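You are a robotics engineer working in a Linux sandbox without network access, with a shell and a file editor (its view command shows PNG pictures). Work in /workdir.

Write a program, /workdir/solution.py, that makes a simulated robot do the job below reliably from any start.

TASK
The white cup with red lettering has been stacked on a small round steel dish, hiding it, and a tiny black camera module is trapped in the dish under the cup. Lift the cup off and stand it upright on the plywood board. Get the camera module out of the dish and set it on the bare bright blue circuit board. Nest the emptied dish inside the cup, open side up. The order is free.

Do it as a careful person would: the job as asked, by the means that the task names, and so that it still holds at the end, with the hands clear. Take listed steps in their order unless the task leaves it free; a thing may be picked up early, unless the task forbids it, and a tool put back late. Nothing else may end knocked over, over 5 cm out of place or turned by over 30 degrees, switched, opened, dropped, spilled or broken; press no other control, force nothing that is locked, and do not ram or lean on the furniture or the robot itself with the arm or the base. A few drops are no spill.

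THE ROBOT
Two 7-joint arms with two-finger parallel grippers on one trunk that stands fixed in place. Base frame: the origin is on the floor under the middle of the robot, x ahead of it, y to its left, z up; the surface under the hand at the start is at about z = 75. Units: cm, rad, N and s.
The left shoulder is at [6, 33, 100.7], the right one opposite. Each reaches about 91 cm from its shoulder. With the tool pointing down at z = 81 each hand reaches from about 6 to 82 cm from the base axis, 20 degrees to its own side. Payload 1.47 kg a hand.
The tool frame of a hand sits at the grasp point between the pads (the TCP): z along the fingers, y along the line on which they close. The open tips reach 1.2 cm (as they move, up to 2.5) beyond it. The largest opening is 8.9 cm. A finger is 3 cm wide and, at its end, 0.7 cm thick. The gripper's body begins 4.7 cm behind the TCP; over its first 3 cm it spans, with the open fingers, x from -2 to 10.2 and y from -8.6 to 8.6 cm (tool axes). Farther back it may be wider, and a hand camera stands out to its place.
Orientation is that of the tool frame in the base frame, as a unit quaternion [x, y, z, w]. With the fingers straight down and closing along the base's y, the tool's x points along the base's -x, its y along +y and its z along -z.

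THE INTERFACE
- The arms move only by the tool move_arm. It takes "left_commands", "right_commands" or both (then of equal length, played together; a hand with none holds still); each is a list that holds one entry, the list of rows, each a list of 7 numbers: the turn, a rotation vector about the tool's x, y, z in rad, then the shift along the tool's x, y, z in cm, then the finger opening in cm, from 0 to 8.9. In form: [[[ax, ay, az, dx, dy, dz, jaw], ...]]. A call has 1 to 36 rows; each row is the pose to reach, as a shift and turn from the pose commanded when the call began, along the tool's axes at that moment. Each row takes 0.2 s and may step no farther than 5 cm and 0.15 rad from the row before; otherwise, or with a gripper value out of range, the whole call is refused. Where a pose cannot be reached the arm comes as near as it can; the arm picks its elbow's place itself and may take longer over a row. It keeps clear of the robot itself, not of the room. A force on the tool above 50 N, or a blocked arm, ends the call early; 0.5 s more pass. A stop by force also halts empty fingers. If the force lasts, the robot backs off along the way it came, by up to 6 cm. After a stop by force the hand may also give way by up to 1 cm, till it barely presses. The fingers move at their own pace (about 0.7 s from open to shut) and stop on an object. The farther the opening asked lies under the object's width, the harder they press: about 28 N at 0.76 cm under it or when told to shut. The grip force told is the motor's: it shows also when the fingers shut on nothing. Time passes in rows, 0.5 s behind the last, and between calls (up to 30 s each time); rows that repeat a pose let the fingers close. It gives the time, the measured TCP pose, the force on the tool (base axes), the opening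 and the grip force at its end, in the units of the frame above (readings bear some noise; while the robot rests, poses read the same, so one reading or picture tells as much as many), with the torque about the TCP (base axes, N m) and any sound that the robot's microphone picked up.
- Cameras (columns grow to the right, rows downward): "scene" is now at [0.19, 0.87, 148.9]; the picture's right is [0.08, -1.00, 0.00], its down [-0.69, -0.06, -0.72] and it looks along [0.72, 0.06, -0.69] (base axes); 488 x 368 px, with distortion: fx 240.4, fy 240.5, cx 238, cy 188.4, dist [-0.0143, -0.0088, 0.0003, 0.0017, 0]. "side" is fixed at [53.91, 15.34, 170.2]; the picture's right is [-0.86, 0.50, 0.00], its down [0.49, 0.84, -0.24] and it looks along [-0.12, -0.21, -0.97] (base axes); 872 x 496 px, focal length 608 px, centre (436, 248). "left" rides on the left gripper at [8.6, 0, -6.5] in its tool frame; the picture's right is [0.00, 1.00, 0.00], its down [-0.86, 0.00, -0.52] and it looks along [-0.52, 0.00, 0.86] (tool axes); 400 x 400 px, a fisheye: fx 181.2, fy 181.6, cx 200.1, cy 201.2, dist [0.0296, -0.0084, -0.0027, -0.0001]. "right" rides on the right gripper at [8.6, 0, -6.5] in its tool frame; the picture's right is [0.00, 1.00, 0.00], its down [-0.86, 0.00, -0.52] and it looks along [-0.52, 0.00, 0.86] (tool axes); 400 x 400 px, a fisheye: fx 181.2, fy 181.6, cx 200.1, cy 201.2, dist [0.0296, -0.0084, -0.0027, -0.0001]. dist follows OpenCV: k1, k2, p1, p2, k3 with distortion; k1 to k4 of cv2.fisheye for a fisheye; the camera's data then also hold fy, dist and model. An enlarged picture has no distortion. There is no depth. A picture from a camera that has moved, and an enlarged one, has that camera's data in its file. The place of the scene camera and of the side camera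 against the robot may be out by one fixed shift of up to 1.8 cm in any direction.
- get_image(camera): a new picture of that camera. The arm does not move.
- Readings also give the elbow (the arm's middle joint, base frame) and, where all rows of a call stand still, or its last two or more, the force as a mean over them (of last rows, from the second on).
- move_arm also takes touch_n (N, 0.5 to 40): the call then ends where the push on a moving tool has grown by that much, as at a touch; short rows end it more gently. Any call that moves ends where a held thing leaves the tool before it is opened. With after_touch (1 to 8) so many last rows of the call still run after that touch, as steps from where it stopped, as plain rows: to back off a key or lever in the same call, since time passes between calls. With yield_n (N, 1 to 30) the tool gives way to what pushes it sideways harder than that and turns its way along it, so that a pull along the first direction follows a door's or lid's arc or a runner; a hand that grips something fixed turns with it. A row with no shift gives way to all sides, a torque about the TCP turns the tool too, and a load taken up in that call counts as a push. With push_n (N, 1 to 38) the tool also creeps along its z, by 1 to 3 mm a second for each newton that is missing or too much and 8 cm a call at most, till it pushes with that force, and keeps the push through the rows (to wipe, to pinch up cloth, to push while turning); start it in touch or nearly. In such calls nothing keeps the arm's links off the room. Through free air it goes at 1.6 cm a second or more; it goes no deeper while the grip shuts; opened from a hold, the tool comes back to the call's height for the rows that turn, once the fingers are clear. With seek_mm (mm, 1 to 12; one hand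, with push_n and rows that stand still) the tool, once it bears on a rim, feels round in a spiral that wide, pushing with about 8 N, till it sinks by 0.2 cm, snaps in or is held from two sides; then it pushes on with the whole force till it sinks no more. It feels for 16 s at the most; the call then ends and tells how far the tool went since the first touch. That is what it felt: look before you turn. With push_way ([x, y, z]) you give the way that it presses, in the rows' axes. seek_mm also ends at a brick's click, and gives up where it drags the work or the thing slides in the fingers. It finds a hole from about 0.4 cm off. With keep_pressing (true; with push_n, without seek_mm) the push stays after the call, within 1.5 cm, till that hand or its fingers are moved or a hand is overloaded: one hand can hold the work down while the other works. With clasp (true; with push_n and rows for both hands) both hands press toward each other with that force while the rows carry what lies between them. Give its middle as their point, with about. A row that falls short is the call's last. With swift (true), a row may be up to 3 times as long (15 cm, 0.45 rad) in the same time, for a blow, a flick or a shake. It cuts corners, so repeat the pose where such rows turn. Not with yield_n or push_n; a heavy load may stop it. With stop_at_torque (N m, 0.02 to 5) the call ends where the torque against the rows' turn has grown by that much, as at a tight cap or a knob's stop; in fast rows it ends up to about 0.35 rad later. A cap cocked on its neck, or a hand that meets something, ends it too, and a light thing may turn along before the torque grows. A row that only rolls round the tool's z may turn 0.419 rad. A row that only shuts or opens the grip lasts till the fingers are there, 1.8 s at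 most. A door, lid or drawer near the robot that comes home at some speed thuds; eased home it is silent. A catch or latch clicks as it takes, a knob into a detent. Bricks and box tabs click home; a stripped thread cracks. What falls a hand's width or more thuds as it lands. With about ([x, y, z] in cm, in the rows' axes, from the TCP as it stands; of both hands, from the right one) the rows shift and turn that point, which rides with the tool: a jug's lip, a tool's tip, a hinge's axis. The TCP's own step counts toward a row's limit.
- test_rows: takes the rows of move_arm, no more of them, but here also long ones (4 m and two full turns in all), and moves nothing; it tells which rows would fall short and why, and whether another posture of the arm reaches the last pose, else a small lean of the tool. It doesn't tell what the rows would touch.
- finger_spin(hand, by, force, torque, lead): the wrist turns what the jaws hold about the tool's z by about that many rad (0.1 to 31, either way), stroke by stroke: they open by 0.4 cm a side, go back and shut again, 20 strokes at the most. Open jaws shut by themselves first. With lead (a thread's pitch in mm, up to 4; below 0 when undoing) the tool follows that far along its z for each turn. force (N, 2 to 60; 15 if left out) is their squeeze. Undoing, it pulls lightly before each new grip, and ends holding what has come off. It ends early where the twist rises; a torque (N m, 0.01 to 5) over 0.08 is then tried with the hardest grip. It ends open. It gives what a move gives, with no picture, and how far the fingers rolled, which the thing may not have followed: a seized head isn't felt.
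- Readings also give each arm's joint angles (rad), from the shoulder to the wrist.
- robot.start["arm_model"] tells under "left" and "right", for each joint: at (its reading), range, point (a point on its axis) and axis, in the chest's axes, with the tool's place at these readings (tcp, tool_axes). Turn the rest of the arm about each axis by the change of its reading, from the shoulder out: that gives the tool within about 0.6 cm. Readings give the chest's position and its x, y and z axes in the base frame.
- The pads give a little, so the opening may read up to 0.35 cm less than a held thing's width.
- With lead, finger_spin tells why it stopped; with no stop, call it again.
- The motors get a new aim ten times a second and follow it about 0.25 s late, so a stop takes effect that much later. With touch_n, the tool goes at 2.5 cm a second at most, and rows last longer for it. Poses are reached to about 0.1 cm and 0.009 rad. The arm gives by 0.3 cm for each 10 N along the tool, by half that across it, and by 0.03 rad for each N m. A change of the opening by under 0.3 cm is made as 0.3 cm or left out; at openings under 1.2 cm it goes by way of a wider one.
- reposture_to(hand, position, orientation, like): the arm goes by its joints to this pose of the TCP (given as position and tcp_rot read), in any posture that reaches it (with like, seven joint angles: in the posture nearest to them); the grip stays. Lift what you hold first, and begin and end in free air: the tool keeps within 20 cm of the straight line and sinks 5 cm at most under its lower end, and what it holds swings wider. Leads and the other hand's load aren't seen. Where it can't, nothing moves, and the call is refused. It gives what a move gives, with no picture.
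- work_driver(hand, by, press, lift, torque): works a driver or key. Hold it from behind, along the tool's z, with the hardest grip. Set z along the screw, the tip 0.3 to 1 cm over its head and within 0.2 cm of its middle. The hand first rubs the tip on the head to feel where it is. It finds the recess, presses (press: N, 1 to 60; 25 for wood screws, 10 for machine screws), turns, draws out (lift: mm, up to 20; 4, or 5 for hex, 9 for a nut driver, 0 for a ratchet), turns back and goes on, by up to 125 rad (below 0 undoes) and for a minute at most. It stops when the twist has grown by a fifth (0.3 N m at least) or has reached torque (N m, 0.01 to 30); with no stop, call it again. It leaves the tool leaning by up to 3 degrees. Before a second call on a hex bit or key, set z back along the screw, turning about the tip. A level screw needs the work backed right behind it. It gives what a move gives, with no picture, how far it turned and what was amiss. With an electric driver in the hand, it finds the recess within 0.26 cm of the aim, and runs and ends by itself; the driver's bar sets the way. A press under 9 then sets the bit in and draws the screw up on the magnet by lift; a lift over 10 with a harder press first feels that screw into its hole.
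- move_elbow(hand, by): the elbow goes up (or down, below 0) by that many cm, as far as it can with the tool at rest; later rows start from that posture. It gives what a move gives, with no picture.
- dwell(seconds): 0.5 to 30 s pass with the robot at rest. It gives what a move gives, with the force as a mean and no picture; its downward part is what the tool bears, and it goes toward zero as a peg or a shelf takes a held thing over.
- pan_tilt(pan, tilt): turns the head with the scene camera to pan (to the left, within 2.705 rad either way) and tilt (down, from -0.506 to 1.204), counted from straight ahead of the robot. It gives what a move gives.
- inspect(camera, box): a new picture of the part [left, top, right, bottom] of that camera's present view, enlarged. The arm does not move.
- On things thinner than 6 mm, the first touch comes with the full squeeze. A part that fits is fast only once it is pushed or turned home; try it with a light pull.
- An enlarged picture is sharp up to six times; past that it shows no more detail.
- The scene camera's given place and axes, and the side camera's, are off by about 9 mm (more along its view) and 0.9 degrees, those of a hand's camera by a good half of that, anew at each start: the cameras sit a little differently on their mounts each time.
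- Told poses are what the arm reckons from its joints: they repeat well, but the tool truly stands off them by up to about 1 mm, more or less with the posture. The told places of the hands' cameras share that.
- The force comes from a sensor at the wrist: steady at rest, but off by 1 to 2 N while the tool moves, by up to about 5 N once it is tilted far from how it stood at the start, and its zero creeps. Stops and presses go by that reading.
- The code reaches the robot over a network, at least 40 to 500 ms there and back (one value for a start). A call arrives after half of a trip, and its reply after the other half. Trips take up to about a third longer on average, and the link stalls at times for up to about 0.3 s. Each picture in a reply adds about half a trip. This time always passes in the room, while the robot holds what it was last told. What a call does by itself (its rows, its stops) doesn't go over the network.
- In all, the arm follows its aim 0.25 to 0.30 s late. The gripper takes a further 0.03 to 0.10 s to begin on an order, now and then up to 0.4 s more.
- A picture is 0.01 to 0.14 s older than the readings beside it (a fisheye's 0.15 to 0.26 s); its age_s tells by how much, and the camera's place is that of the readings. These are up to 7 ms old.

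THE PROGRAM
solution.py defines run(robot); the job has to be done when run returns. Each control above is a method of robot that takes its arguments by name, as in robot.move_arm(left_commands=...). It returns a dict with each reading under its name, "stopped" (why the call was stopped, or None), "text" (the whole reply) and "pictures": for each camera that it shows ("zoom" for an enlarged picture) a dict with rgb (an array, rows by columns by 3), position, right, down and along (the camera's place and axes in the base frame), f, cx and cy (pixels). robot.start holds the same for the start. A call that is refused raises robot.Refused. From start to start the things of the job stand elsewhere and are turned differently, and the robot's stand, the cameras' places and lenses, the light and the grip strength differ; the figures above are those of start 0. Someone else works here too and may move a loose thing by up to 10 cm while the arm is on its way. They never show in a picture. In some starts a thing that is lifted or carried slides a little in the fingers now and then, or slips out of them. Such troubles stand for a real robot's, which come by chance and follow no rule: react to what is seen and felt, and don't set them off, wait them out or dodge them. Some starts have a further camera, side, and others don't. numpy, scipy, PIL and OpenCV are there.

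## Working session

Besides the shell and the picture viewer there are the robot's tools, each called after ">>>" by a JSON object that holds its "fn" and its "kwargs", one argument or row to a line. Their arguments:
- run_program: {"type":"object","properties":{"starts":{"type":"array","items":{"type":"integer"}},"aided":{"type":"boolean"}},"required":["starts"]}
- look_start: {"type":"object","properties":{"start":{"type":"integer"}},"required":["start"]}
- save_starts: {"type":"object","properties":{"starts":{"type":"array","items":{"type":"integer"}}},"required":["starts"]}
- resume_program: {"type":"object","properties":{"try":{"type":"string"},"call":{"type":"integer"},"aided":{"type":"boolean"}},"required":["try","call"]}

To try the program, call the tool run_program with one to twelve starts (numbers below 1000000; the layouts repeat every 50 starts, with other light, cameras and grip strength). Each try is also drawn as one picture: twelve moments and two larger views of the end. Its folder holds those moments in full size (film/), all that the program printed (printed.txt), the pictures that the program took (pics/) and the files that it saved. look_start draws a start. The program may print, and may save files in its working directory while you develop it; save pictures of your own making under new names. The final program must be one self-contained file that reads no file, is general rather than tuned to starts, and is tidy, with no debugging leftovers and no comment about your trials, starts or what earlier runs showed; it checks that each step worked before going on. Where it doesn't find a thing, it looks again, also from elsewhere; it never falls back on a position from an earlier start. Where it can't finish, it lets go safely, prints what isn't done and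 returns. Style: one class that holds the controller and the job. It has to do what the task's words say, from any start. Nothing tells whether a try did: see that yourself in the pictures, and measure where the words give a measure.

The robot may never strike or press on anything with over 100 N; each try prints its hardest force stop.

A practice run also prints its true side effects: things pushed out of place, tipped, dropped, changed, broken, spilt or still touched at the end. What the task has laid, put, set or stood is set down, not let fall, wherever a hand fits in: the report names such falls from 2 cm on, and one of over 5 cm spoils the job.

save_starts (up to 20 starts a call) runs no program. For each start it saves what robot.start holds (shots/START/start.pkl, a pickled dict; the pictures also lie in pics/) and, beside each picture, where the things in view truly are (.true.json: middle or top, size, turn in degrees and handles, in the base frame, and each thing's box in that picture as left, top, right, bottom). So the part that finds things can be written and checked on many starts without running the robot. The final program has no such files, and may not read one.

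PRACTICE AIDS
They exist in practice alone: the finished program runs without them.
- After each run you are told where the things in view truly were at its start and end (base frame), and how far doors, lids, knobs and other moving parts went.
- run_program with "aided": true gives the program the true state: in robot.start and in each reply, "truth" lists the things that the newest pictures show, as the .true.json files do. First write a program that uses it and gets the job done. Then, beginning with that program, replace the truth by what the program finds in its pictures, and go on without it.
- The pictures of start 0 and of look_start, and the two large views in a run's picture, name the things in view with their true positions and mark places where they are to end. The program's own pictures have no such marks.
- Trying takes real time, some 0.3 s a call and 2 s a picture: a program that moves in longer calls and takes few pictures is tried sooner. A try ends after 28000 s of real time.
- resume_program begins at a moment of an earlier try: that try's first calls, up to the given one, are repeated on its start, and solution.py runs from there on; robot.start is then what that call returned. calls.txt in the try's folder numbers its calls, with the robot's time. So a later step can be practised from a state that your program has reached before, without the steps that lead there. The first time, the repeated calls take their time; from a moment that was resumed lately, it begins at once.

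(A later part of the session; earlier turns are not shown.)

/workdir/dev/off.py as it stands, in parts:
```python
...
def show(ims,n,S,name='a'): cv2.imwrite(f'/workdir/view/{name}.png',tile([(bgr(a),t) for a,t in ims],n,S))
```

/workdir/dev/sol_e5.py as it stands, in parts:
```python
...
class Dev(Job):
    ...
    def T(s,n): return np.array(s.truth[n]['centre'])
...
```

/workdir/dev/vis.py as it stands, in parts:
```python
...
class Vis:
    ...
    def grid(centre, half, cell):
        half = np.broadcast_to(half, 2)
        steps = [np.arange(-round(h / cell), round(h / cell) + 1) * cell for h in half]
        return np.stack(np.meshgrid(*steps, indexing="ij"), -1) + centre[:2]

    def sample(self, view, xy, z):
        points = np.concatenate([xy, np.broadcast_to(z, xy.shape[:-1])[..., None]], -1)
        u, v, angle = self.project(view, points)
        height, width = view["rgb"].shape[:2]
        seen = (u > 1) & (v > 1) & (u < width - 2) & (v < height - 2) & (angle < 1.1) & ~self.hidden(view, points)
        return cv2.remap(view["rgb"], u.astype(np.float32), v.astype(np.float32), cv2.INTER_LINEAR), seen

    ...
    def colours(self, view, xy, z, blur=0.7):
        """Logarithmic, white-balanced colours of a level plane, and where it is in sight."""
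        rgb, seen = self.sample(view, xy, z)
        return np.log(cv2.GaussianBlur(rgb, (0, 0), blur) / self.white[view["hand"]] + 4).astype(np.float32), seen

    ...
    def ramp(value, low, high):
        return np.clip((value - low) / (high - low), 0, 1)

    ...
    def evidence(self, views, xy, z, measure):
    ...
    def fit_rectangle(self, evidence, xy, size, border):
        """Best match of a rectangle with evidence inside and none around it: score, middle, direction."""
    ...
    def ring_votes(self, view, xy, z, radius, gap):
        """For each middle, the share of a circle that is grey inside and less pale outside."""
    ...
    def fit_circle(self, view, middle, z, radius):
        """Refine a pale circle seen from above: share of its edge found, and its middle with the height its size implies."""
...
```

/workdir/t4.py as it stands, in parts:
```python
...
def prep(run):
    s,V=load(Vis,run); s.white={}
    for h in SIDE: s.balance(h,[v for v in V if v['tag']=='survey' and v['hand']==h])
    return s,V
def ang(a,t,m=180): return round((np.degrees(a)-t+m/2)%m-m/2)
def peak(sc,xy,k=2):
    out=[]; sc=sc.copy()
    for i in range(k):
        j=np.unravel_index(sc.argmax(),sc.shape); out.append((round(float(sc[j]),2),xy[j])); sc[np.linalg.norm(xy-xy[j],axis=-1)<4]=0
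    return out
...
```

View /workdir/view/a.png

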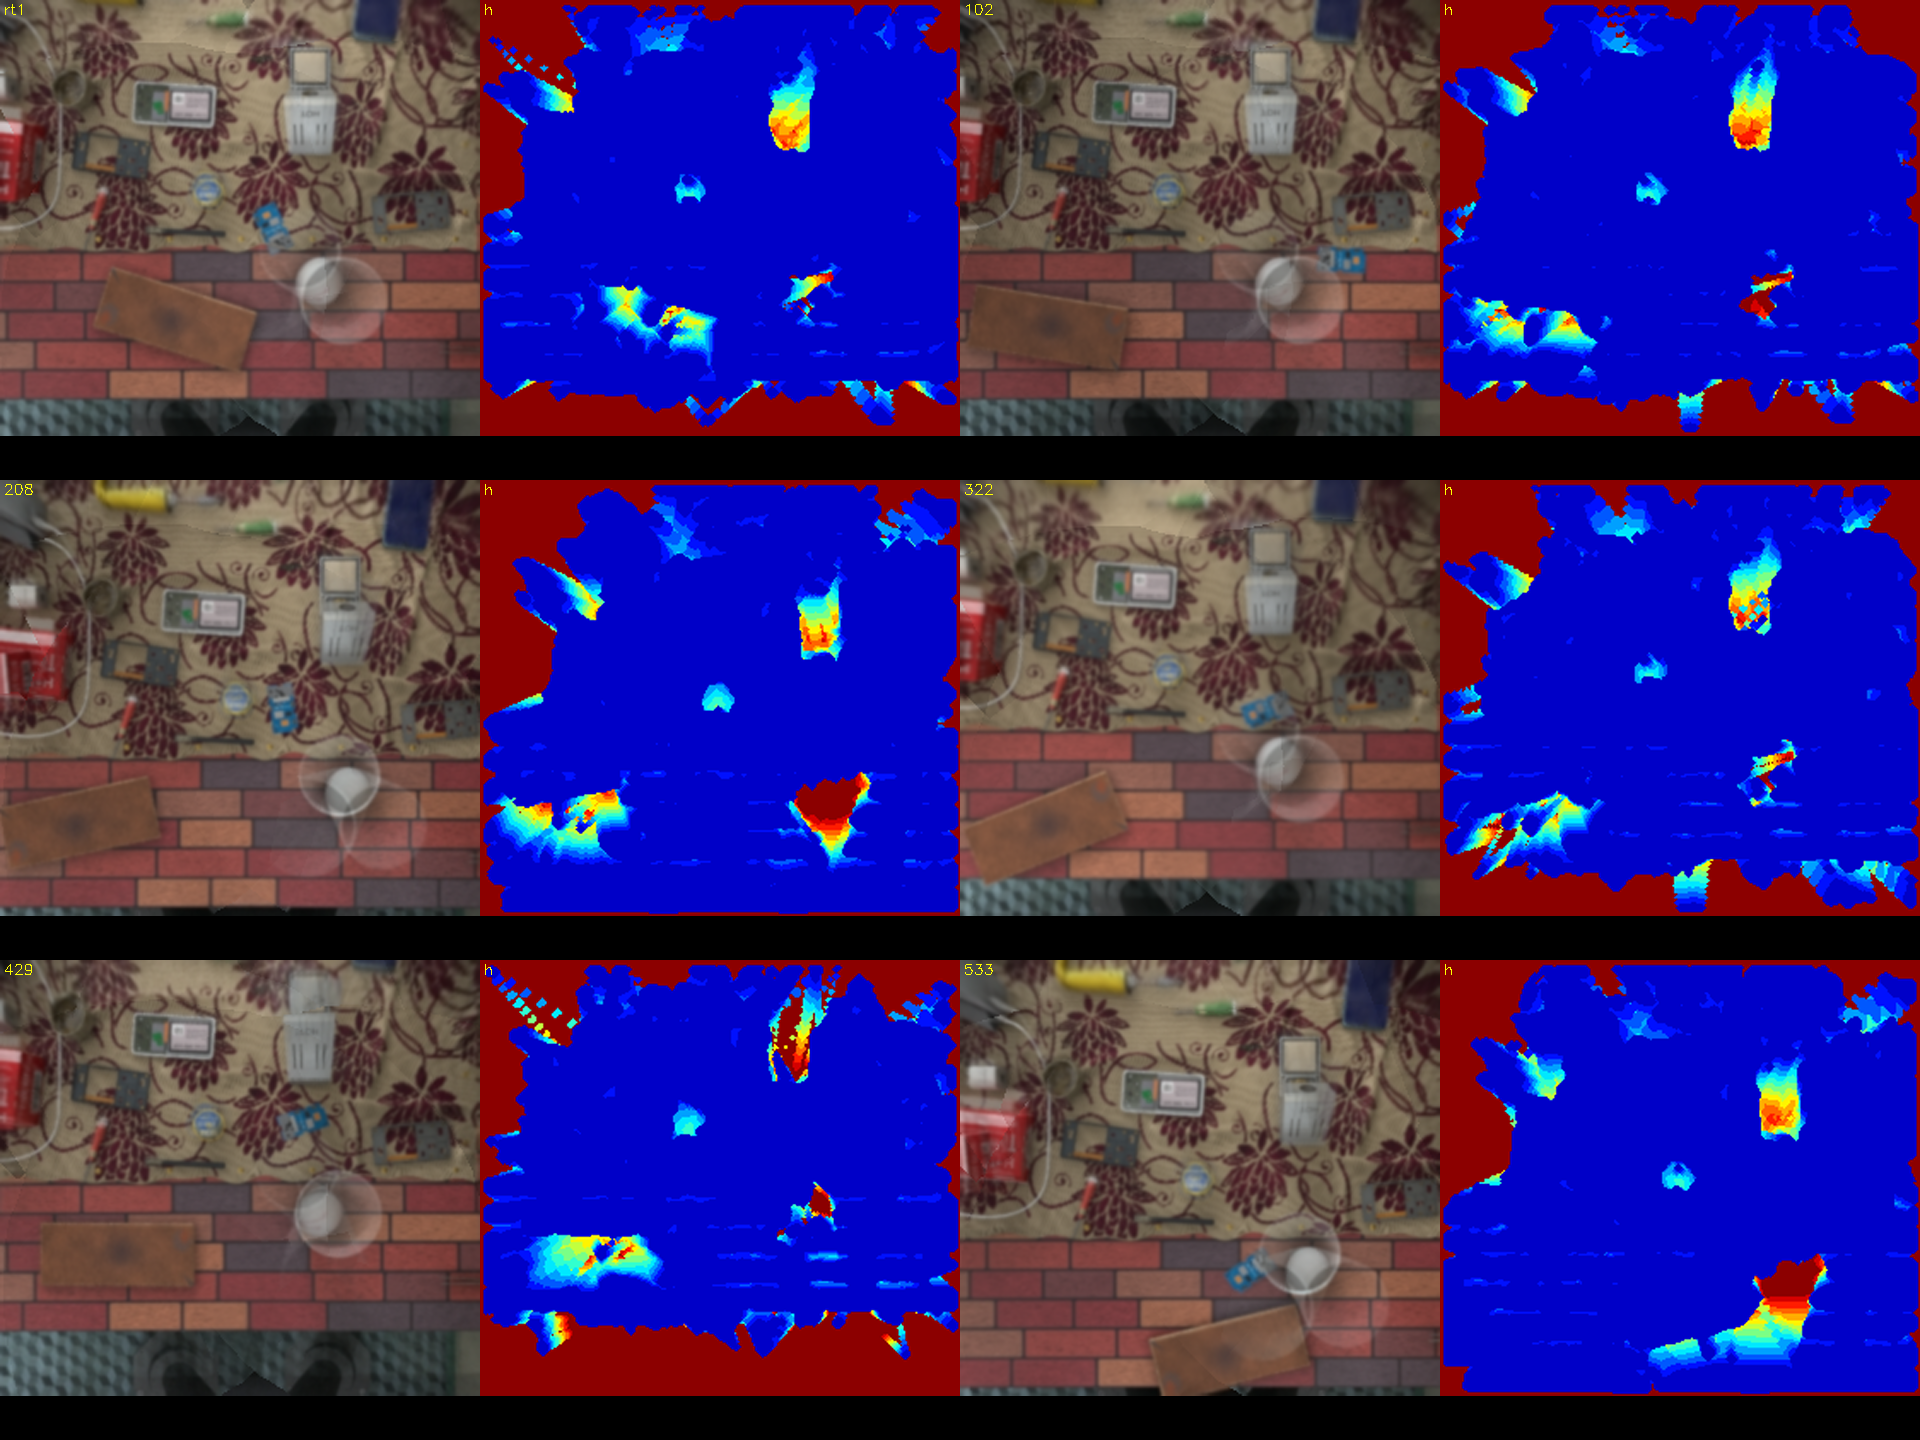

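```bash
cd /workdir && cat > t6.py <<'E'
from t4 import *
ims=[]
for run in RUNS:
    s,V=prep(run); G=lambda tag,k=0:[v for v in V if v['tag']==tag][k]
    if len(V)<30: continue
    o=run[-4:]
    for tag,name,z,r,dz in (('cup',CUP,86.9,4.75,5.25),('cup2',CUP,86.4,4.75,5.25),('dish',DISH,76.4,3.25,.7),('dish2',DISH,76.4,3.25,.7)):
        v=G(tag); c=T(v,name); xy=s.grid(c,8,0.15); p=peak(s.ring_votes(v,xy,z,r,0.15),xy)
        q,m=s.fit_circle(v,p[0][1],z,r); o+=f" | {tag} {p[0][0]} {q:.2f} {m-c-[0,0,dz]}"
    print(o); o='      '
    for tag,name,z,r in (('cup_pre',CUP,86.9,4.75),('dish_far',DISH,76.4,3.25),('dish2',DISH,76.4,3.25),('mod_pre',DISH,76.4,3.25),('dish_over',CUP,86.4,4.75)):
        v=G(tag,1 if tag=='dish2' else 0); c=T(v,name); xy=s.grid(c,16,0.15); p=peak(s.ring_votes(v,xy,z,r,0.18),xy)
        o+=f" | {tag} {p[0][0]} {p[0][1]-c[:2]} {p[1][0]}"
    print(o)
    for tag in ('cup2','nested'):
        v=G(tag); ims.append((s.sample(v,s.grid(T(v,CUP),5,0.04),77)[0],run[-3:]+tag))
show(ims,8,250)
E
python t6.py
```

```text
art1 | cup 1.0 1.00 [ 0.06 -0.02  0.26] | cup2 1.0 1.00 [ 0.02 -0.04  0.22] | dish 0.98 1.00 [ 0.02  0.02 -0.02] | dish2 0.98 1.00 [ 0.06 -0.04  0.02]
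       | cup_pre 0.61 [0.15 0.15] 0.42 | dish_far 0.96 [0.   0.15] 0.24 | dish2 0.92 [0.   0.15] 0.22 | mod_pre 0.87 [0.15 0.  ] 0.2 | dish_over 0.55 [0.   0.15] 0.28
rt20 | cup 1.0 1.00 [ 0.1  -0.05  0.21] | cup2 1.0 1.00 [ 0.15 -0.05  0.22] | dish 0.98 1.00 [-0.13  0.18  0.11] | dish2 0.97 0.99 [0.09 0.03 0.03]
       | cup_pre 0.61 [0.15 0.15] 0.31 | dish_far 0.94 [0.   0.15] 0.2 | dish2 0.83 [0.   0.15] 0.2 | mod_pre 0.35 [0.   0.15] 0.2 | dish_over 0.59 [0.15 0.15] 0.31
t102 | cup 1.0 1.00 [-0.03  0.12  0.22] | cup2 1.0 1.00 [-0.01  0.05  0.26] | dish 0.96 1.00 [-0.06 -0.04  0.07] | dish2 0.99 0.99 [-0.04  0.16  0.05]
       | cup_pre 0.9 [0. 0.] 0.24 | dish_far 0.98 [-0.15  0.  ] 0.25 | dish2 0.85 [0. 0.] 0.24 | mod_pre 0.85 [0. 0.] 0.23 | dish_over 0.84 [0.15 0.  ] 0.33
t208 | cup 1.0 1.00 [-0.05  0.08  0.26] | cup2 1.0 1.00 [-0.09 -0.02  0.28] | dish 0.95 1.00 [ 0.02 -0.04  0.12] | dish2 0.99 1.00 [-0.1   0.14  0.08]
       | cup_pre 0.61 [0. 0.] 0.28 | dish_far 0.93 [0. 0.] 0.21 | dish2 0.82 [-0.15  0.  ] 0.23 | mod_pre 0.83 [0. 0.] 0.17 | dish_over 0.74 [ 0.15 -0.15] 0.38
t260 | cup 0.99 1.00 [ 0.06 -0.1   0.19] | cup2 1.0 1.00 [ 0.14 -0.05  0.17] | dish 0.94 1.00 [ 0.02 -0.02 -0.01] | dish2 0.94 1.00 [ 0.05 -0.01 -0.01]
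       | cup_pre 0.64 [0.15 0.15] 0.38 | dish_far 0.95 [0. 0.] 0.25 | dish2 0.87 [0.   0.15] 0.21 | mod_pre 0.84 [0. 0.] 0.18 | dish_over 0.56 [0.15 0.3 ] 0.29
t322 | cup 0.99 1.00 [-0.07  0.12  0.22] | cup2 1.0 1.00 [-0.16  0.04  0.19] | dish 0.98 1.00 [-0.01 -0.06  0.12] | dish2 0.97 1.00 [-0.09  0.18  0.03]
       | cup_pre 0.84 [ 0.   -0.15] 0.24 | dish_far 0.83 [0. 0.] 0.23 | dish2 0.88 [0. 0.] 0.25 | mod_pre 0.81 [0. 0.] 0.21 | dish_over 0.87 [0. 0.] 0.38
t374 | cup 1.0 1.00 [ 0.11 -0.04  0.18] | cup2 1.0 1.00 [0.04 0.05 0.17] | dish 0.95 1.00 [ 0.08  0.05 -0.02] | dish2 0.92 1.00 [ 0.07  0.07 -0.01]
       | cup_pre 0.66 [0.15 0.15] 0.34 | dish_far 0.98 [0.   0.15] 0.22 | dish2 0.87 [0.  0.3] 0.18 | mod_pre 0.77 [0.15 0.15] 0.22 | dish_over 0.6 [0.  0.3] 0.37
t429 | cup 1.0 1.00 [-0.08  0.12  0.2 ] | cup2 1.0 1.00 [-0.03  0.06  0.21] | dish 0.96 0.99 [0.   0.12 0.13] | dish2 0.96 0.99 [-0.13  0.14 -0.  ]
       | cup_pre 0.78 [0. 0.] 0.27 | dish_far 0.97 [0.   0.15] 0.25 | dish2 0.86 [-0.15  0.  ] 0.28 | mod_pre 0.82 [0.15 0.  ] 0.16 | dish_over 0.7 [0.15 0.  ] 0.3
t480 | cup 0.99 1.00 [-0.07  0.06  0.27] | cup2 1.0 1.00 [-0.05 -0.03  0.28] | dish 0.95 1.00 [0.07 0.01 0.06] | dish2 0.99 1.00 [-0.16  0.16  0.04]
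       | cup_pre 0.7 [0. 0.] 0.3 | dish_far 0.94 [0.15 0.15] 0.22 | dish2 0.82 [0. 0.] 0.17 | mod_pre 0.35 [ 0.15 -0.15] 0.19 | dish_over 0.68 [ 0.15 -0.15] 0.26
t533 | cup 0.98 0.99 [ 0.07 -0.07  0.24] | cup2 1.0 1.00 [0.12 0.01 0.25] | dish 0.95 1.00 [ 0.04 -0.02  0.06] | dish2 0.97 1.00 [ 0.05 -0.02  0.08]
       | cup_pre 0.59 [0.15 0.15] 0.41 | dish_far 0.94 [0.   0.15] 0.65 | dish2 0.88 [0. 0.] 0.63 | mod_pre 0.85 [0. 0.] 0.2 | dish_over 0.55 [0.  0.3] 0.43
t584 | cup 0.94 1.00 [ 0.06 -0.01  0.36] | cup2 1.0 1.00 [ 0.03 -0.08  0.33] | dish 0.95 1.00 [-0.19  0.16 -0.  ] | dish2 0.89 1.00 [0.05 0.04 0.15]
       | cup_pre 0.53 [ 0.45 -0.15] 0.39 | dish_far 0.94 [0.   0.15] 0.41 | dish2 0.85 [0.   0.15] 0.41 | mod_pre 0.47 [-0.3  0. ] 0.25 | dish_over 0.57 [0.   0.15] 0.27
t641 | cup 1.0 1.00 [ 0.11 -0.2   0.24] | cup2 1.0 1.00 [ 0.23 -0.12  0.23] | dish 0.93 1.00 [ 0.06 -0.11 -0.01] | dish2 0.96 1.00 [ 0.06 -0.13  0.01]
       | cup_pre 0.62 [0.3 0. ] 0.39 | dish_far 0.95 [0. 0.] 0.19 | dish2 0.86 [0.   0.15] 0.18 | mod_pre 0.82 [0. 0.] 0.16 | dish_over 0.57 [0.15 0.15] 0.25
t695 | cup 0.94 1.00 [0.22 0.02 0.31] | cup2 1.0 1.00 [0.2  0.1  0.18] | dish 0.93 1.00 [0.18 0.09 0.04] | dish2 0.95 1.00 [0.17 0.11 0.02]
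       | cup_pre 0.59 [0.3  0.15] 0.43 | dish_far 0.97 [0.15 0.15] 0.3 | dish2 0.91 [0.15 0.15] 0.24 | mod_pre 0.86 [0.3 0. ] 0.23 | dish_over 0.71 [0.15 0.3 ] 0.28
```

View /workdir/view/a.png

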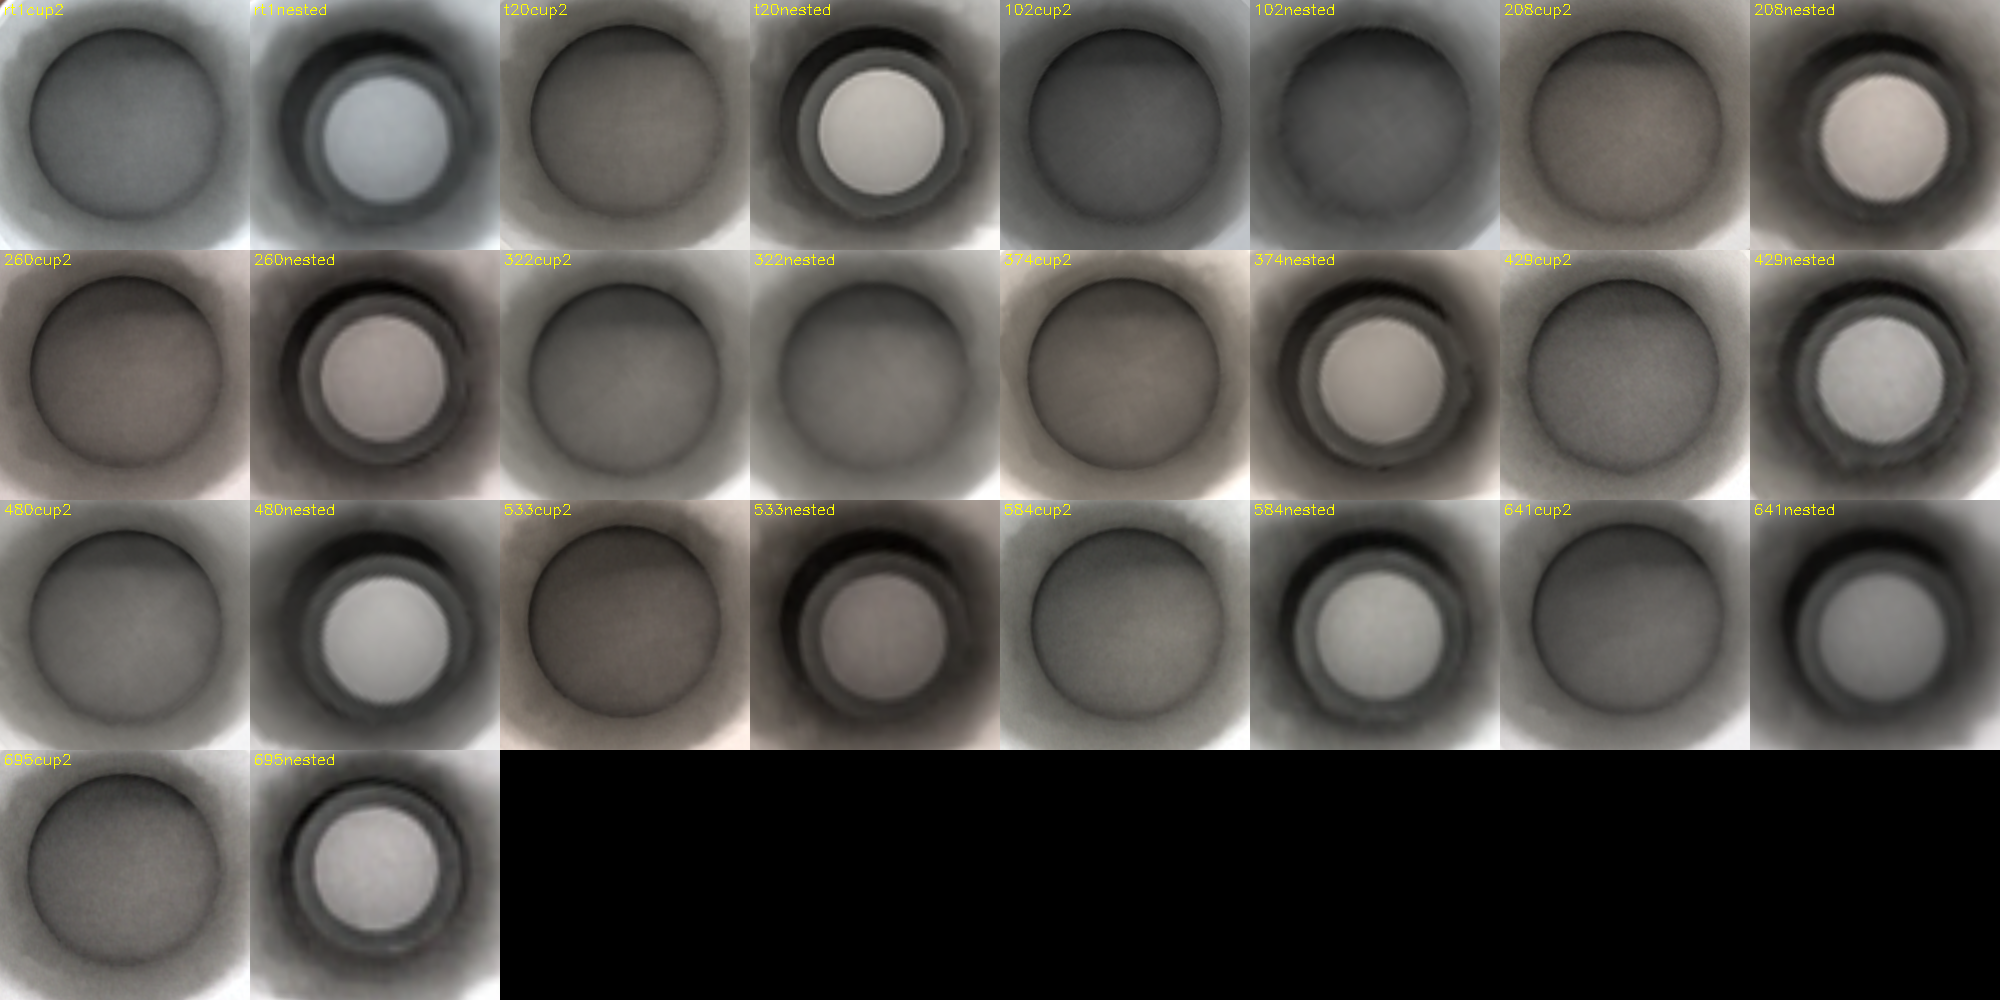

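```bash
cd /workdir && cat >> dev/vis.py <<'E'

    def black(self, colours):
        brightness = colours.max(-1)
        return self.ramp(brightness - np.percentile(brightness, 70), -0.35, -0.7) * self.ramp(np.ptp(colours, axis=-1), 0.4, 0.2)

    def warm(self, colours):
        return self.ramp(colours[..., 0] - colours[..., 2], 0.08, 0.25)
E
cat > t7.py <<'E'
from t4 import *
ims=[]
for run in RUNS:
    s,V=prep(run); G=lambda tag,k=0:[v for v in V if v['tag']==tag][k]
    if len(V)<30: continue
    B=[v for v in V if v['tag'] in('survey','blue','dish_far')]
    o=run[-4:]
    for tag,name,z in (('dish',DISH,76.1),('mod_set',BLUE,75.9),('dish2',DISH,75.8),('dish_far',DISH,75.8)):
        v=G(tag); xy=s.grid(T(v,name),7,0.07); now=s.evidence([v],xy,z,s.black)
        before=s.evidence(B,xy,75.2,s.black)*(np.linalg.norm(xy-T(G('dish'),DISH)[:2],axis=-1)>2.2)
        e=now-0.8*before; a=s.fit_rectangle(e,xy,(1.2,1.2),0.35); 
        e2=e*(np.linalg.norm(xy-a[1],axis=-1)>1.2); b=s.fit_rectangle(e2,xy,(1.2,1.2),0.35)
        xy2=s.grid(a[1],1.6,0.025); c=s.fit_rectangle(s.evidence([v],xy2,z,s.black),xy2,(1.2,1.2),0.25)
        o+=f" | {tag} {a[0]:.2f} ({b[0]:.2f}) {c[0]:.2f} {c[1]-T(v,MOD)[:2]} {ang(c[2],v['truth'][MOD]['yaw'],90)}"
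        if run[-3:] in('374','t20','102','641'): ims+=[(s.sample(v,xy,z)[0],run[-3:]+tag),(128+127*e,'')]
    print(o)
show(ims,8,240)
E
python t7.py
```

```text
art1 | dish 0.77 (0.48) 0.89 [ 0.05 -0.02] 0 | mod_set 0.74 (0.32) 0.78 [ 0.05 -0.14] -2 | dish2 0.47 (0.32) 0.44 [-14.38  -6.3 ] -23 | dish_far 0.64 (0.33) 0.74 [-0.05 -0.04] 0
rt20 | dish 0.80 (0.44) 0.92 [-0.12  0.14] 0 | mod_set 0.64 (0.33) 0.63 [-0.17  0.04] -18 | dish2 0.49 (0.44) 0.40 [-34.71 -13.36] 21 | dish_far 0.74 (0.38) 0.85 [-0.09  0.07] 0
t102 | dish 0.76 (0.45) 0.91 [-0.05 -0.12] 0 | mod_set 0.57 (0.27) 0.50 [-0.22 -0.16] 0 | dish2 0.36 (0.36) 0.44 [-9.35 12.98] -3 | dish_far 0.65 (0.29) 0.76 [-0.13 -0.09] -3
t208 | dish 0.75 (0.54) 0.93 [ 0.02 -0.12] 0 | mod_set 0.40 (0.35) 0.66 [-5.7   6.45] -19 | dish2 0.37 (0.33) 0.39 [ -9.78 -11.97] -19 | dish_far 0.67 (0.33) 0.83 [ 0.02 -0.07] -3
t260 | dish 0.75 (0.51) 0.93 [ 0.05 -0.07] 0 | mod_set 0.75 (0.33) 0.79 [ 0.   -0.21] -1 | dish2 0.49 (0.32) 0.42 [ 5.49 -4.7 ] -31 | dish_far 0.69 (0.32) 0.83 [-0.02 -0.07] 0
t322 | dish 0.73 (0.42) 0.90 [ 0.   -0.12] 0 | mod_set 0.76 (0.32) 0.75 [-0.18 -0.1 ] 5 | dish2 0.40 (0.39) 0.33 [-14.58   0.38] -19 | dish_far 0.51 (0.41) 0.62 [-0.09 -0.14] 3
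t374 | dish 0.83 (0.48) 0.91 [0.12 0.  ] 0 | mod_set 0.35 (0.29) 0.47 [24.99  8.6 ] -45 | dish2 0.57 (0.45) 0.63 [-0.04 -0.06] 0 | dish_far 0.73 (0.30) 0.83 [0.02 0.03] 0
t429 | dish 0.75 (0.50) 0.92 [0.   0.07] 0 | mod_set 0.40 (0.24) 0.47 [-0.11 -0.14] -29 | dish2 0.46 (0.41) 0.39 [-11.62  -3.38] -11 | dish_far 0.70 (0.36) 0.81 [-0.05  0.04] 0
t480 | dish 0.77 (0.50) 0.93 [ 0.14 -0.05] 0 | mod_set 0.71 (0.33) 0.76 [-0.   -0.17] -5 | dish2 0.47 (0.36) 0.39 [-27.71 -12.61] -20 | dish_far 0.64 (0.35) 0.78 [0.12 0.  ] 0
t533 | dish 0.75 (0.45) 0.92 [ 0.07 -0.09] 0 | mod_set 0.74 (0.33) 0.81 [ 0.02 -0.08] -2 | dish2 0.41 (0.30) 0.51 [-4.96 -8.17] -29 | dish_far 0.70 (0.35) 0.81 [ 0.05 -0.05] 0
t584 | dish 0.76 (0.56) 0.90 [-0.19  0.1 ] 0 | mod_set 0.62 (0.35) 0.64 [-0.14  0.  ] -20 | dish2 0.50 (0.35) 0.43 [-37.05 -11.64] -23 | dish_far 0.72 (0.40) 0.81 [-0.09  0.12] 0
t641 | dish 0.69 (0.44) 0.91 [ 0.09 -0.19] 0 | mod_set 0.73 (0.29) 0.81 [-0.14 -0.16] 4 | dish2 0.45 (0.35) 0.42 [-31.88   7.36] -2 | dish_far 0.60 (0.31) 0.74 [ 0.02 -0.19] 0
t695 | dish 0.80 (0.48) 0.92 [0.21 0.05] 0 | mod_set 0.74 (0.25) 0.77 [ 0.14 -0.2 ] 0 | dish2 0.47 (0.41) 0.31 [-20.55   1.48] -6 | dish_far 0.69 (0.35) 0.81 [0.14 0.05] 0
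```

View /workdir/view/a.png

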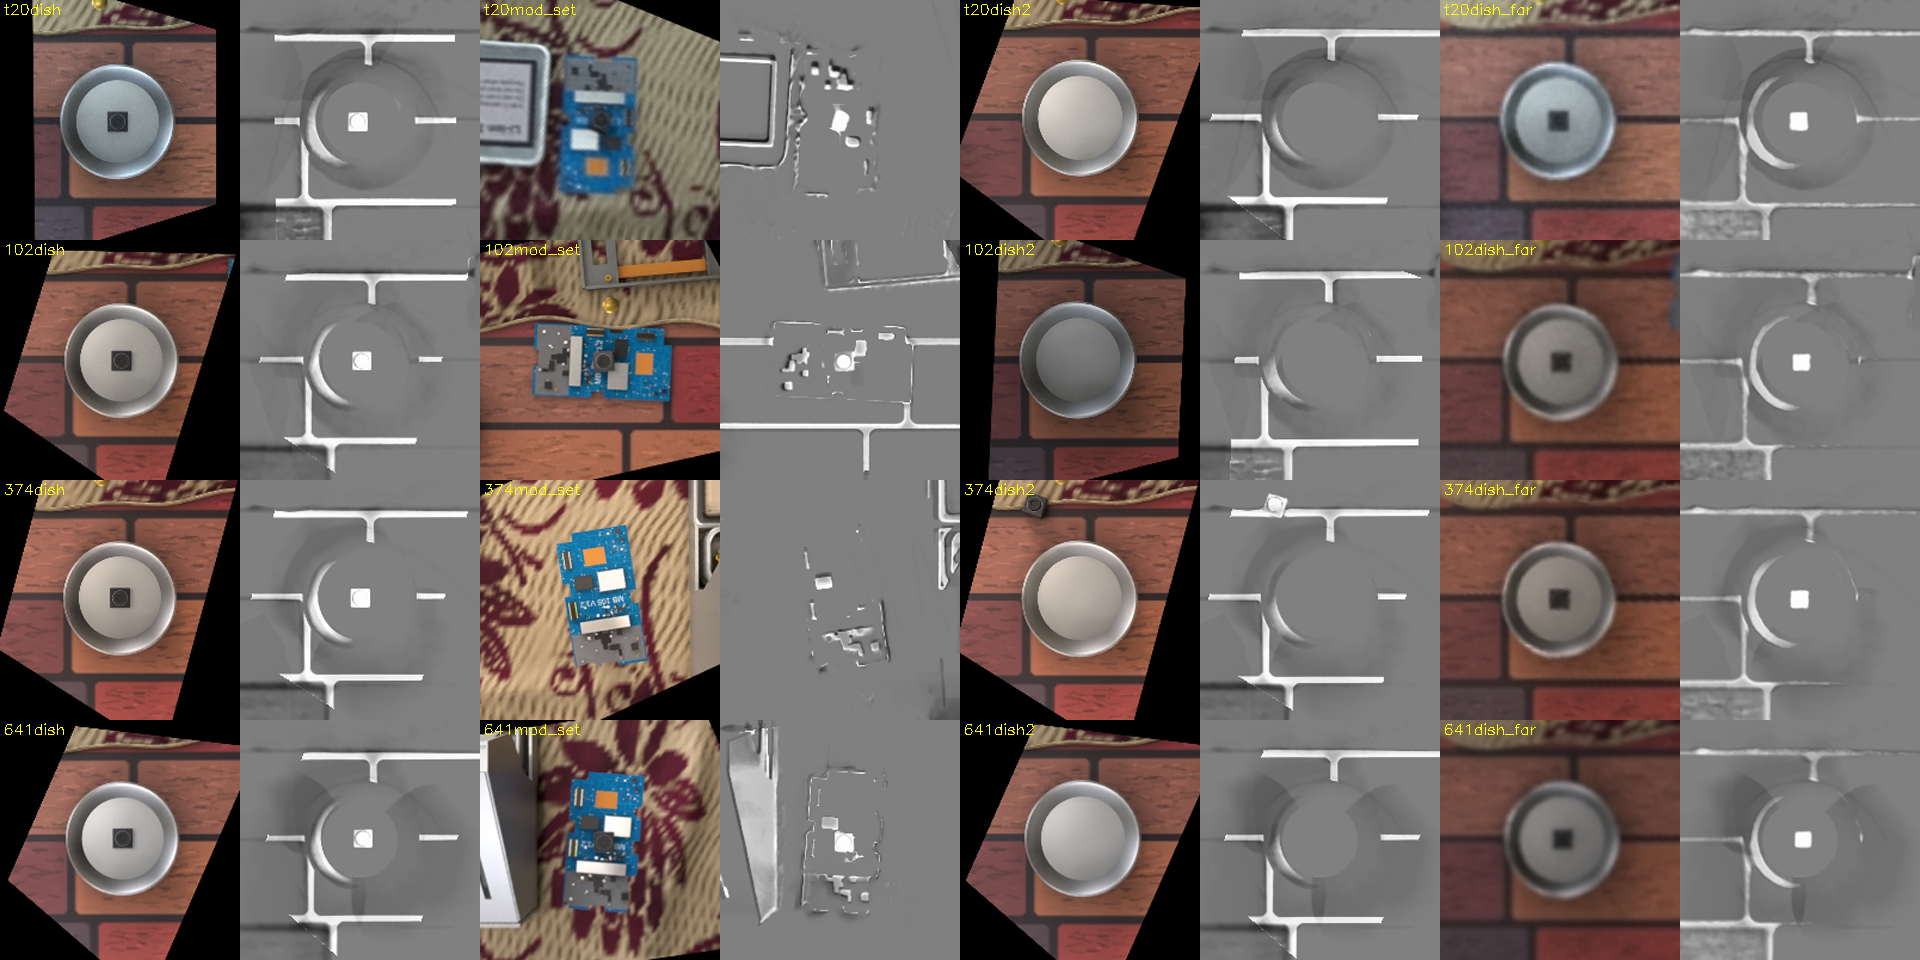

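```bash
cd /workdir && cat > t8.py <<'E'
from t4 import *
ims=[]
for run in RUNS:
    s,V=prep(run); G=lambda tag,k=0:[v for v in V if v['tag']==tag][k]
    if len(V)<30: continue
    v=G('mod_set' if run[-3:]!='374' else 'dish2'); xy=s.grid(T(v,MOD),2.5,0.025); rgb=s.sample(v,xy,75.9)[0]
    c=s.colours(v,s.grid(T(v,MOD),7,0.07),75.9)[0]; b=c.max(-1); m=c[93:108,93:108].reshape(-1,3)
    print(run[-4:],'ref',np.exp(np.percentile(b,[50,70,90])),'mod',np.exp(np.percentile(m.max(-1),[10,50,90])),'sat',np.percentile(np.ptp(m,axis=-1),[10,50,90]))
    ims.append((rgb,run[-3:]))
show(ims,7,270)
E
python t8.py
```

```text
art1 ref [120.15 139.98 153.47] mod [46.1  57.72 77.26] sat [0.03 0.08 0.36]
rt20 ref [127.29 145.86 166.06] mod [49.86 62.99 82.03] sat [0.03 0.14 0.51]
t102 ref [130.53 145.46 165.77] mod [ 60.69  88.24 105.87] sat [0.01 0.03 0.56]
t208 ref [123.48 144.39 162.26] mod [ 62.63  94.35 109.33] sat [0.01 0.03 0.16]
t260 ref [114.84 130.44 146.86] mod [53.4  61.8  90.03] sat [0.01 0.03 0.72]
t322 ref [116.37 136.94 154.02] mod [49.35 64.78 86.36] sat [0.01 0.03 0.29]
t374 ref [  4.   126.12 167.9 ] mod [58.14 73.98 90.13] sat [0.01 0.02 0.07]
t429 ref [111.96 128.55 150.18] mod [58.81 76.53 95.2 ] sat [0.01 0.02 0.1 ]
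t480 ref [117.63 136.96 153.1 ] mod [57.13 65.   95.98] sat [0.01 0.04 0.16]
t533 ref [107.01 125.98 152.45] mod [47.73 57.65 74.14] sat [0.01 0.03 0.19]
t584 ref [125.87 139.97 155.84] mod [52.85 62.98 76.96] sat [0.01 0.11 0.47]
t641 ref [118.79 144.67 184.43] mod [64.57 72.52 94.33] sat [0.01 0.03 0.35]
t695 ref [126.55 149.3  173.54] mod [ 59.84  69.88 100.43] sat [0.01 0.04 0.67]
```

View /workdir/view/a.png

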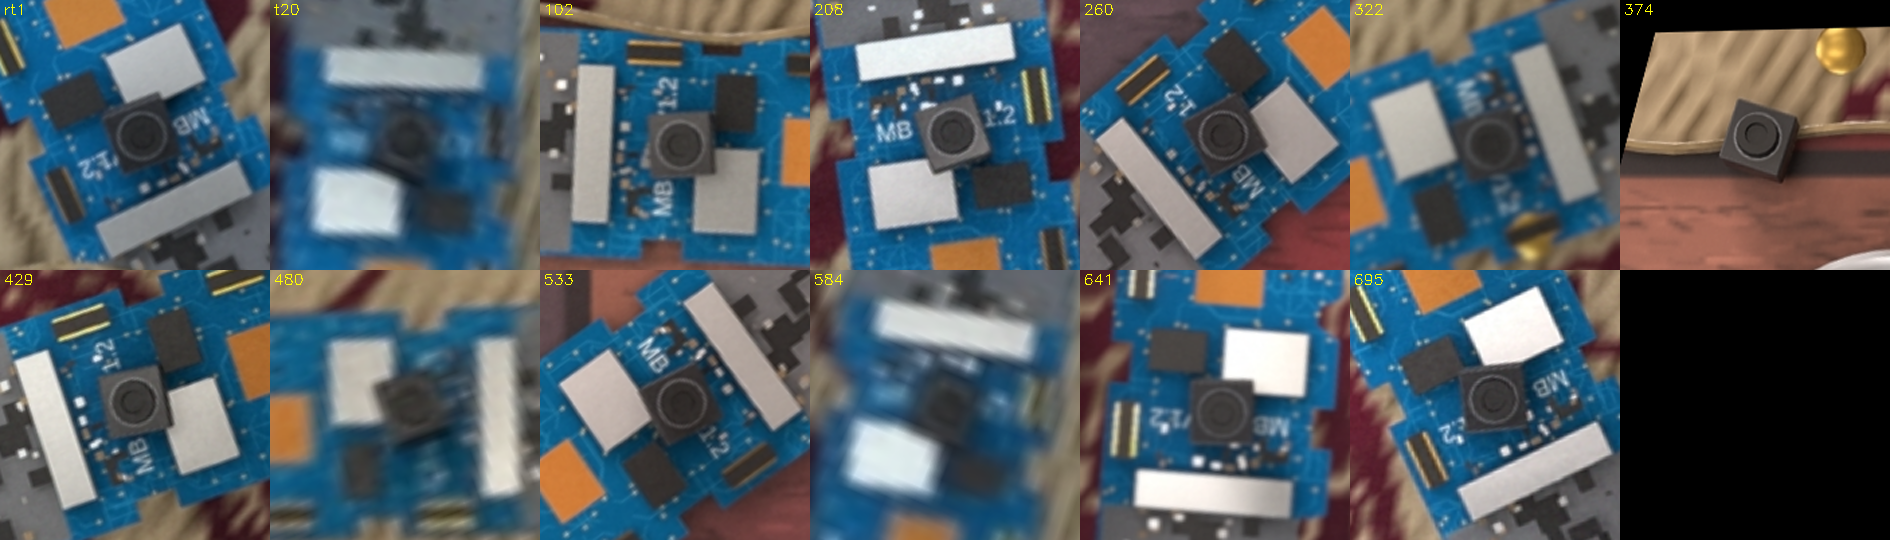

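```bash
cd /workdir && cat > t7.py <<'E'
from t4 import *
def black(s,colours):
    brightness=colours.max(-1); lit=brightness[brightness>2]
    return s.ramp(brightness-np.percentile(lit,70),-0.15,-0.4)*s.ramp(np.ptp(colours,axis=-1),0.26,0.13)
def blobs(e,cell):
    d=lambda w:cv2.getStructuringElement(cv2.MORPH_ELLIPSE,(round(w/cell)|1,)*2)
    return cv2.morphologyEx(cv2.morphologyEx(e,cv2.MORPH_CLOSE,d(0.2)),cv2.MORPH_OPEN,d(0.75))
ims=[]
for run in RUNS:
    s,V=prep(run); G=lambda tag,k=0:[v for v in V if v['tag']==tag][k]
    if len(V)<30: continue
    B=[v for v in V if v['tag'] in('survey','blue','dish_far')]; f=lambda c:black(s,c)
    o=run[-4:]
    for tag,name,z in (('dish',DISH,76.1),('mod_set',BLUE,75.9),('dish2',DISH,75.8),('dish_far',DISH,75.8)):
        v=G(tag); xy=s.grid(T(v,name),7,0.07); now=blobs(s.evidence([v],xy,z,f),0.07)
        before=s.evidence(B,xy,75.2,f)*(np.linalg.norm(xy-T(G('dish'),DISH)[:2],axis=-1)>3.5)
        e=now*(1-blobs(before,0.07)); a=s.fit_rectangle(e,xy,(1.2,1.2),0.35); 
        e2=e*(np.linalg.norm(xy-a[1],axis=-1)>1.2); b=s.fit_rectangle(e2,xy,(1.2,1.2),0.35)
        xy2=s.grid(a[1],3,0.03); c=s.fit_rectangle(s.evidence([v],xy2,z,f),xy2,(1.2,1.2),0.25)
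        o+=f" | {tag} {a[0]:.2f} ({b[0]:.2f}) {c[0]:.2f} {c[1]-T(v,MOD)[:2]} {ang(c[2],v['truth'][MOD]['yaw'],90)}"
        if run[-3:] in('374','t20','102','208'): ims+=[(s.sample(v,xy,z)[0],run[-3:]+tag),(128+127*e,'')]
    print(o)
show(ims,8,240)
E
python t7.py
```

```text
art1 | dish 0.85 (0.56) 0.94 [ 0.04 -0.03] 0 | mod_set 0.66 (0.34) 0.77 [ 0.07 -0.17] 4 | dish2 0.52 (0.48) 0.56 [-14.41  -6.07] -26 | dish_far 0.80 (0.53) 0.89 [-0.04 -0.04] 0
rt20 | dish 0.87 (0.57) 0.93 [-0.11  0.14] 0 | mod_set 0.22 (0.17) 0.57 [2.23 0.15] 18 | dish2 0.59 (0.37) 0.48 [-30.58 -12.37] 39 | dish_far 0.87 (0.65) 0.89 [-0.1   0.07] 0Traceback (most recent call last):
  File "/workdir/t7.py", line 16, in <module>
    before=s.evidence(B,xy,75.2,f)*(np.linalg.norm(xy-T(G('dish'),DISH)[:2],axis=-1)>3.5)
           ~~~~~~~~~~^^^^^^^^^^^^^
  File "/workdir/dev/vis.py", line 139, in evidence
    total, count = total + weight * measure(colours), count + weight
                                    ~~~~~~~^^^^^^^^^
  File "/workdir/t7.py", line 12, in <lambda>
    B=[v for v in V if v['tag'] in('survey','blue','dish_far')]; f=lambda c:black(s,c)
                                                                            ~~~~~^^^^^
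  File "/workdir/t7.py", line 4, in black
    return s.ramp(brightness-np.percentile(lit,70),-0.15,-0.4)*s.ramp(np.ptp(colours,axis=-1),0.26,0.13)
                             ~~~~~~~~~~~~~^^^^^^^^
    return _quantile_unchecked(
        a, q, axis, out, overwrite_input, method, keepdims, weights)
    return _ureduce(a,
                    func=_quantile_ureduce_func,
    ...<5 lines>...
                    overwrite_input=overwrite_input,
                    method=method)
    r = func(a, **kwargs)
    result = _quantile(arr,
                       quantiles=q,
    ...<2 lines>...
                       out=out,
                       weights=wgt)
    slices_having_nans = np.isnan(arr[-1, ...])
                                  ~~~^^^^^^^^^
IndexError: index -1 is out of bounds for axis 0 with size 0
```

```bash
cd /workdir && cat > t7.py <<'E'
from t4 import *
def black(s,colours):
    return s.ramp(colours.max(-1)-np.log(130),-0.15,-0.4)*s.ramp(np.ptp(colours,axis=-1),0.22,0.1)
def blobs(e,cell):
    d=lambda w:cv2.getStructuringElement(cv2.MORPH_ELLIPSE,(round(w/cell)|1,)*2)
    return cv2.morphologyEx(cv2.morphologyEx(e,cv2.MORPH_CLOSE,d(0.2)),cv2.MORPH_OPEN,d(0.72))
ims=[]
for run in RUNS:
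    s,V=prep(run); G=lambda tag,k=0:[v for v in V if v['tag']==tag][k]
    if len(V)<30: continue
    for v in V:
        b=v['rgb'].max(-1); v['rgb']*=130/np.percentile(b[b>20],60)
    B=[v for v in V if v['tag'] in('survey','blue','dish_far')]; f=lambda c:black(s,c)
    o=run[-4:]
    for tag,name,z in (('dish',DISH,76.1),('mod_set',BLUE,75.9),('dish2',DISH,75.8),('dish_far',DISH,75.8)):
        v=G(tag); xy=s.grid(T(v,name),7,0.07); r=np.linalg.norm(xy-T(G('dish'),DISH)[:2],axis=-1)
        now=blobs(s.evidence([v],xy,z,f)*(abs(r-2.9)>0.5),0.07)
        before=s.evidence(B,xy,75.2,f)*(r>3.4)
        e=now*(1-blobs(before,0.07)); a=s.fit_rectangle(e,xy,(1.2,1.2),0.35); 
        e2=e*(np.linalg.norm(xy-a[1],axis=-1)>1.2); b=s.fit_rectangle(e2,xy,(1.2,1.2),0.35)
        xy2=s.grid(a[1],1.5,0.03); c=s.fit_rectangle(s.evidence([v],xy2,z,f),xy2,(1.2,1.2),0.25)
        o+=f" | {tag} {a[0]:.2f} ({b[0]:.2f}) {c[0]:.2f} {c[1]-T(v,MOD)[:2]} {ang(c[2],v['truth'][MOD]['yaw'],90)}"
        if run[-3:] in('374','t20','102','208'): ims+=[(s.sample(v,xy,z)[0],run[-3:]+tag),(128+127*e,'')]
    print(o)
show(ims,8,240)
E
python t7.py
```

```text
art1 | dish 0.82 (0.33) 0.92 [ 0.04 -0.03] 0 | mod_set 0.61 (0.20) 0.73 [ 0.04 -0.17] 10 | dish2 0.35 (0.09) 0.48 [-14.41  -6.07] -26 | dish_far 0.69 (0.16) 0.80 [-0.04 -0.04] 0
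rt20 | dish 0.83 (0.32) 0.93 [-0.11  0.14] 0 | mod_set 0.06 (0.00) 0.49 [-0.19  0.05] 42 | dish2 0.24 (0.29) 0.40 [-35.68 -13.03] 18 | dish_far 0.76 (0.16) 0.85 [-0.07  0.07] -3
t102 | dish 0.83 (0.35) 0.93 [-0.04 -0.11] 0 | mod_set 0.70 (0.21) 0.74 [-0.21 -0.14] 3 | dish2 0.25 (0.22) 0.40 [-10.35  13.24] -3 | dish_far 0.74 (0.17) 0.84 [-0.14 -0.1 ] 0
t208 | dish 0.82 (0.28) 0.93 [ 0.03 -0.11] 0 | mod_set 0.44 (0.44) 0.61 [-5.77  6.46] -16 | dish2 0.19 (0.17) 0.37 [-20.62  -9.1 ] -19 | dish_far 0.71 (0.14) 0.81 [ 0.03 -0.07] -3
t260 | dish 0.82 (0.33) 0.93 [ 0.04 -0.07] 0 | mod_set 0.69 (0.19) 0.78 [ 0.   -0.21] -1 | dish2 0.34 (0.09) 0.45 [ 5.45 -4.47] -34 | dish_far 0.73 (0.15) 0.84 [ 0.   -0.07] 0
t322 | dish 0.85 (0.26) 0.92 [ 0.   -0.11] 0 | mod_set 0.71 (0.07) 0.71 [-0.18 -0.11] 11 | dish2 0.26 (0.21) 0.37 [-15.55   0.34] -13 | dish_far 0.71 (0.16) 0.77 [-0.1  -0.14] -3
t374 | dish 0.86 (0.33) 0.94 [0.11 0.  ] 0 | mod_set 0.16 (0.11) 0.44 [21.75  7.08] 27 | dish2 0.68 (0.32) 0.81 [-0.03 -0.04] 0 | dish_far 0.82 (0.15) 0.90 [0.04 0.  ] 0
t429 | dish 0.86 (0.32) 0.92 [0.   0.07] 0 | mod_set 0.57 (0.11) 0.61 [ 0.04 -0.04] -2 | dish2 0.27 (0.20) 0.40 [-22.42  -0.6 ] -11 | dish_far 0.79 (0.16) 0.88 [-0.04  0.04] 0
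t480 | dish 0.87 (0.31) 0.93 [ 0.14 -0.04] 0 | mod_set 0.59 (0.40) 0.69 [ 0.  -0.1] 1 | dish2 0.26 (0.22) 0.40 [-38.49  -9.8 ] -20 | dish_far 0.74 (0.21) 0.84 [0.11 0.  ] 0
t533 | dish 0.86 (0.15) 0.94 [ 0.07 -0.1 ] 0 | mod_set 0.68 (0.14) 0.80 [ 0.03 -0.11] 7 | dish2 0.13 (0.09) 0.24 [-4.97 -7.64] -29 | dish_far 0.81 (0.17) 0.90 [ 0.04 -0.04] 0
t584 | dish 0.84 (0.47) 0.92 [-0.18  0.1 ] 0 | mod_set 0.06 (0.02) 0.52 [-0.17  0.03] -23 | dish2 0.36 (0.06) 0.48 [-37.59 -12.63] 16 | dish_far 0.77 (0.18) 0.86 [-0.11  0.11] -3
t641 | dish 0.80 (0.28) 0.91 [ 0.1  -0.18] 0 | mod_set 0.69 (0.24) 0.80 [-0.14 -0.15] 7 | dish2 0.27 (0.24) 0.44 [-31.93   7.71] -2 | dish_far 0.66 (0.14) 0.75 [ 0.03 -0.18] -3
t695 | dish 0.85 (0.28) 0.93 [0.21 0.04] 0 | mod_set 0.64 (0.14) 0.76 [ 0.17 -0.2 ] 0 | dish2 0.31 (0.12) 0.42 [-20.98   1.27] -39 | dish_far 0.77 (0.16) 0.87 [0.14 0.04] 0
```

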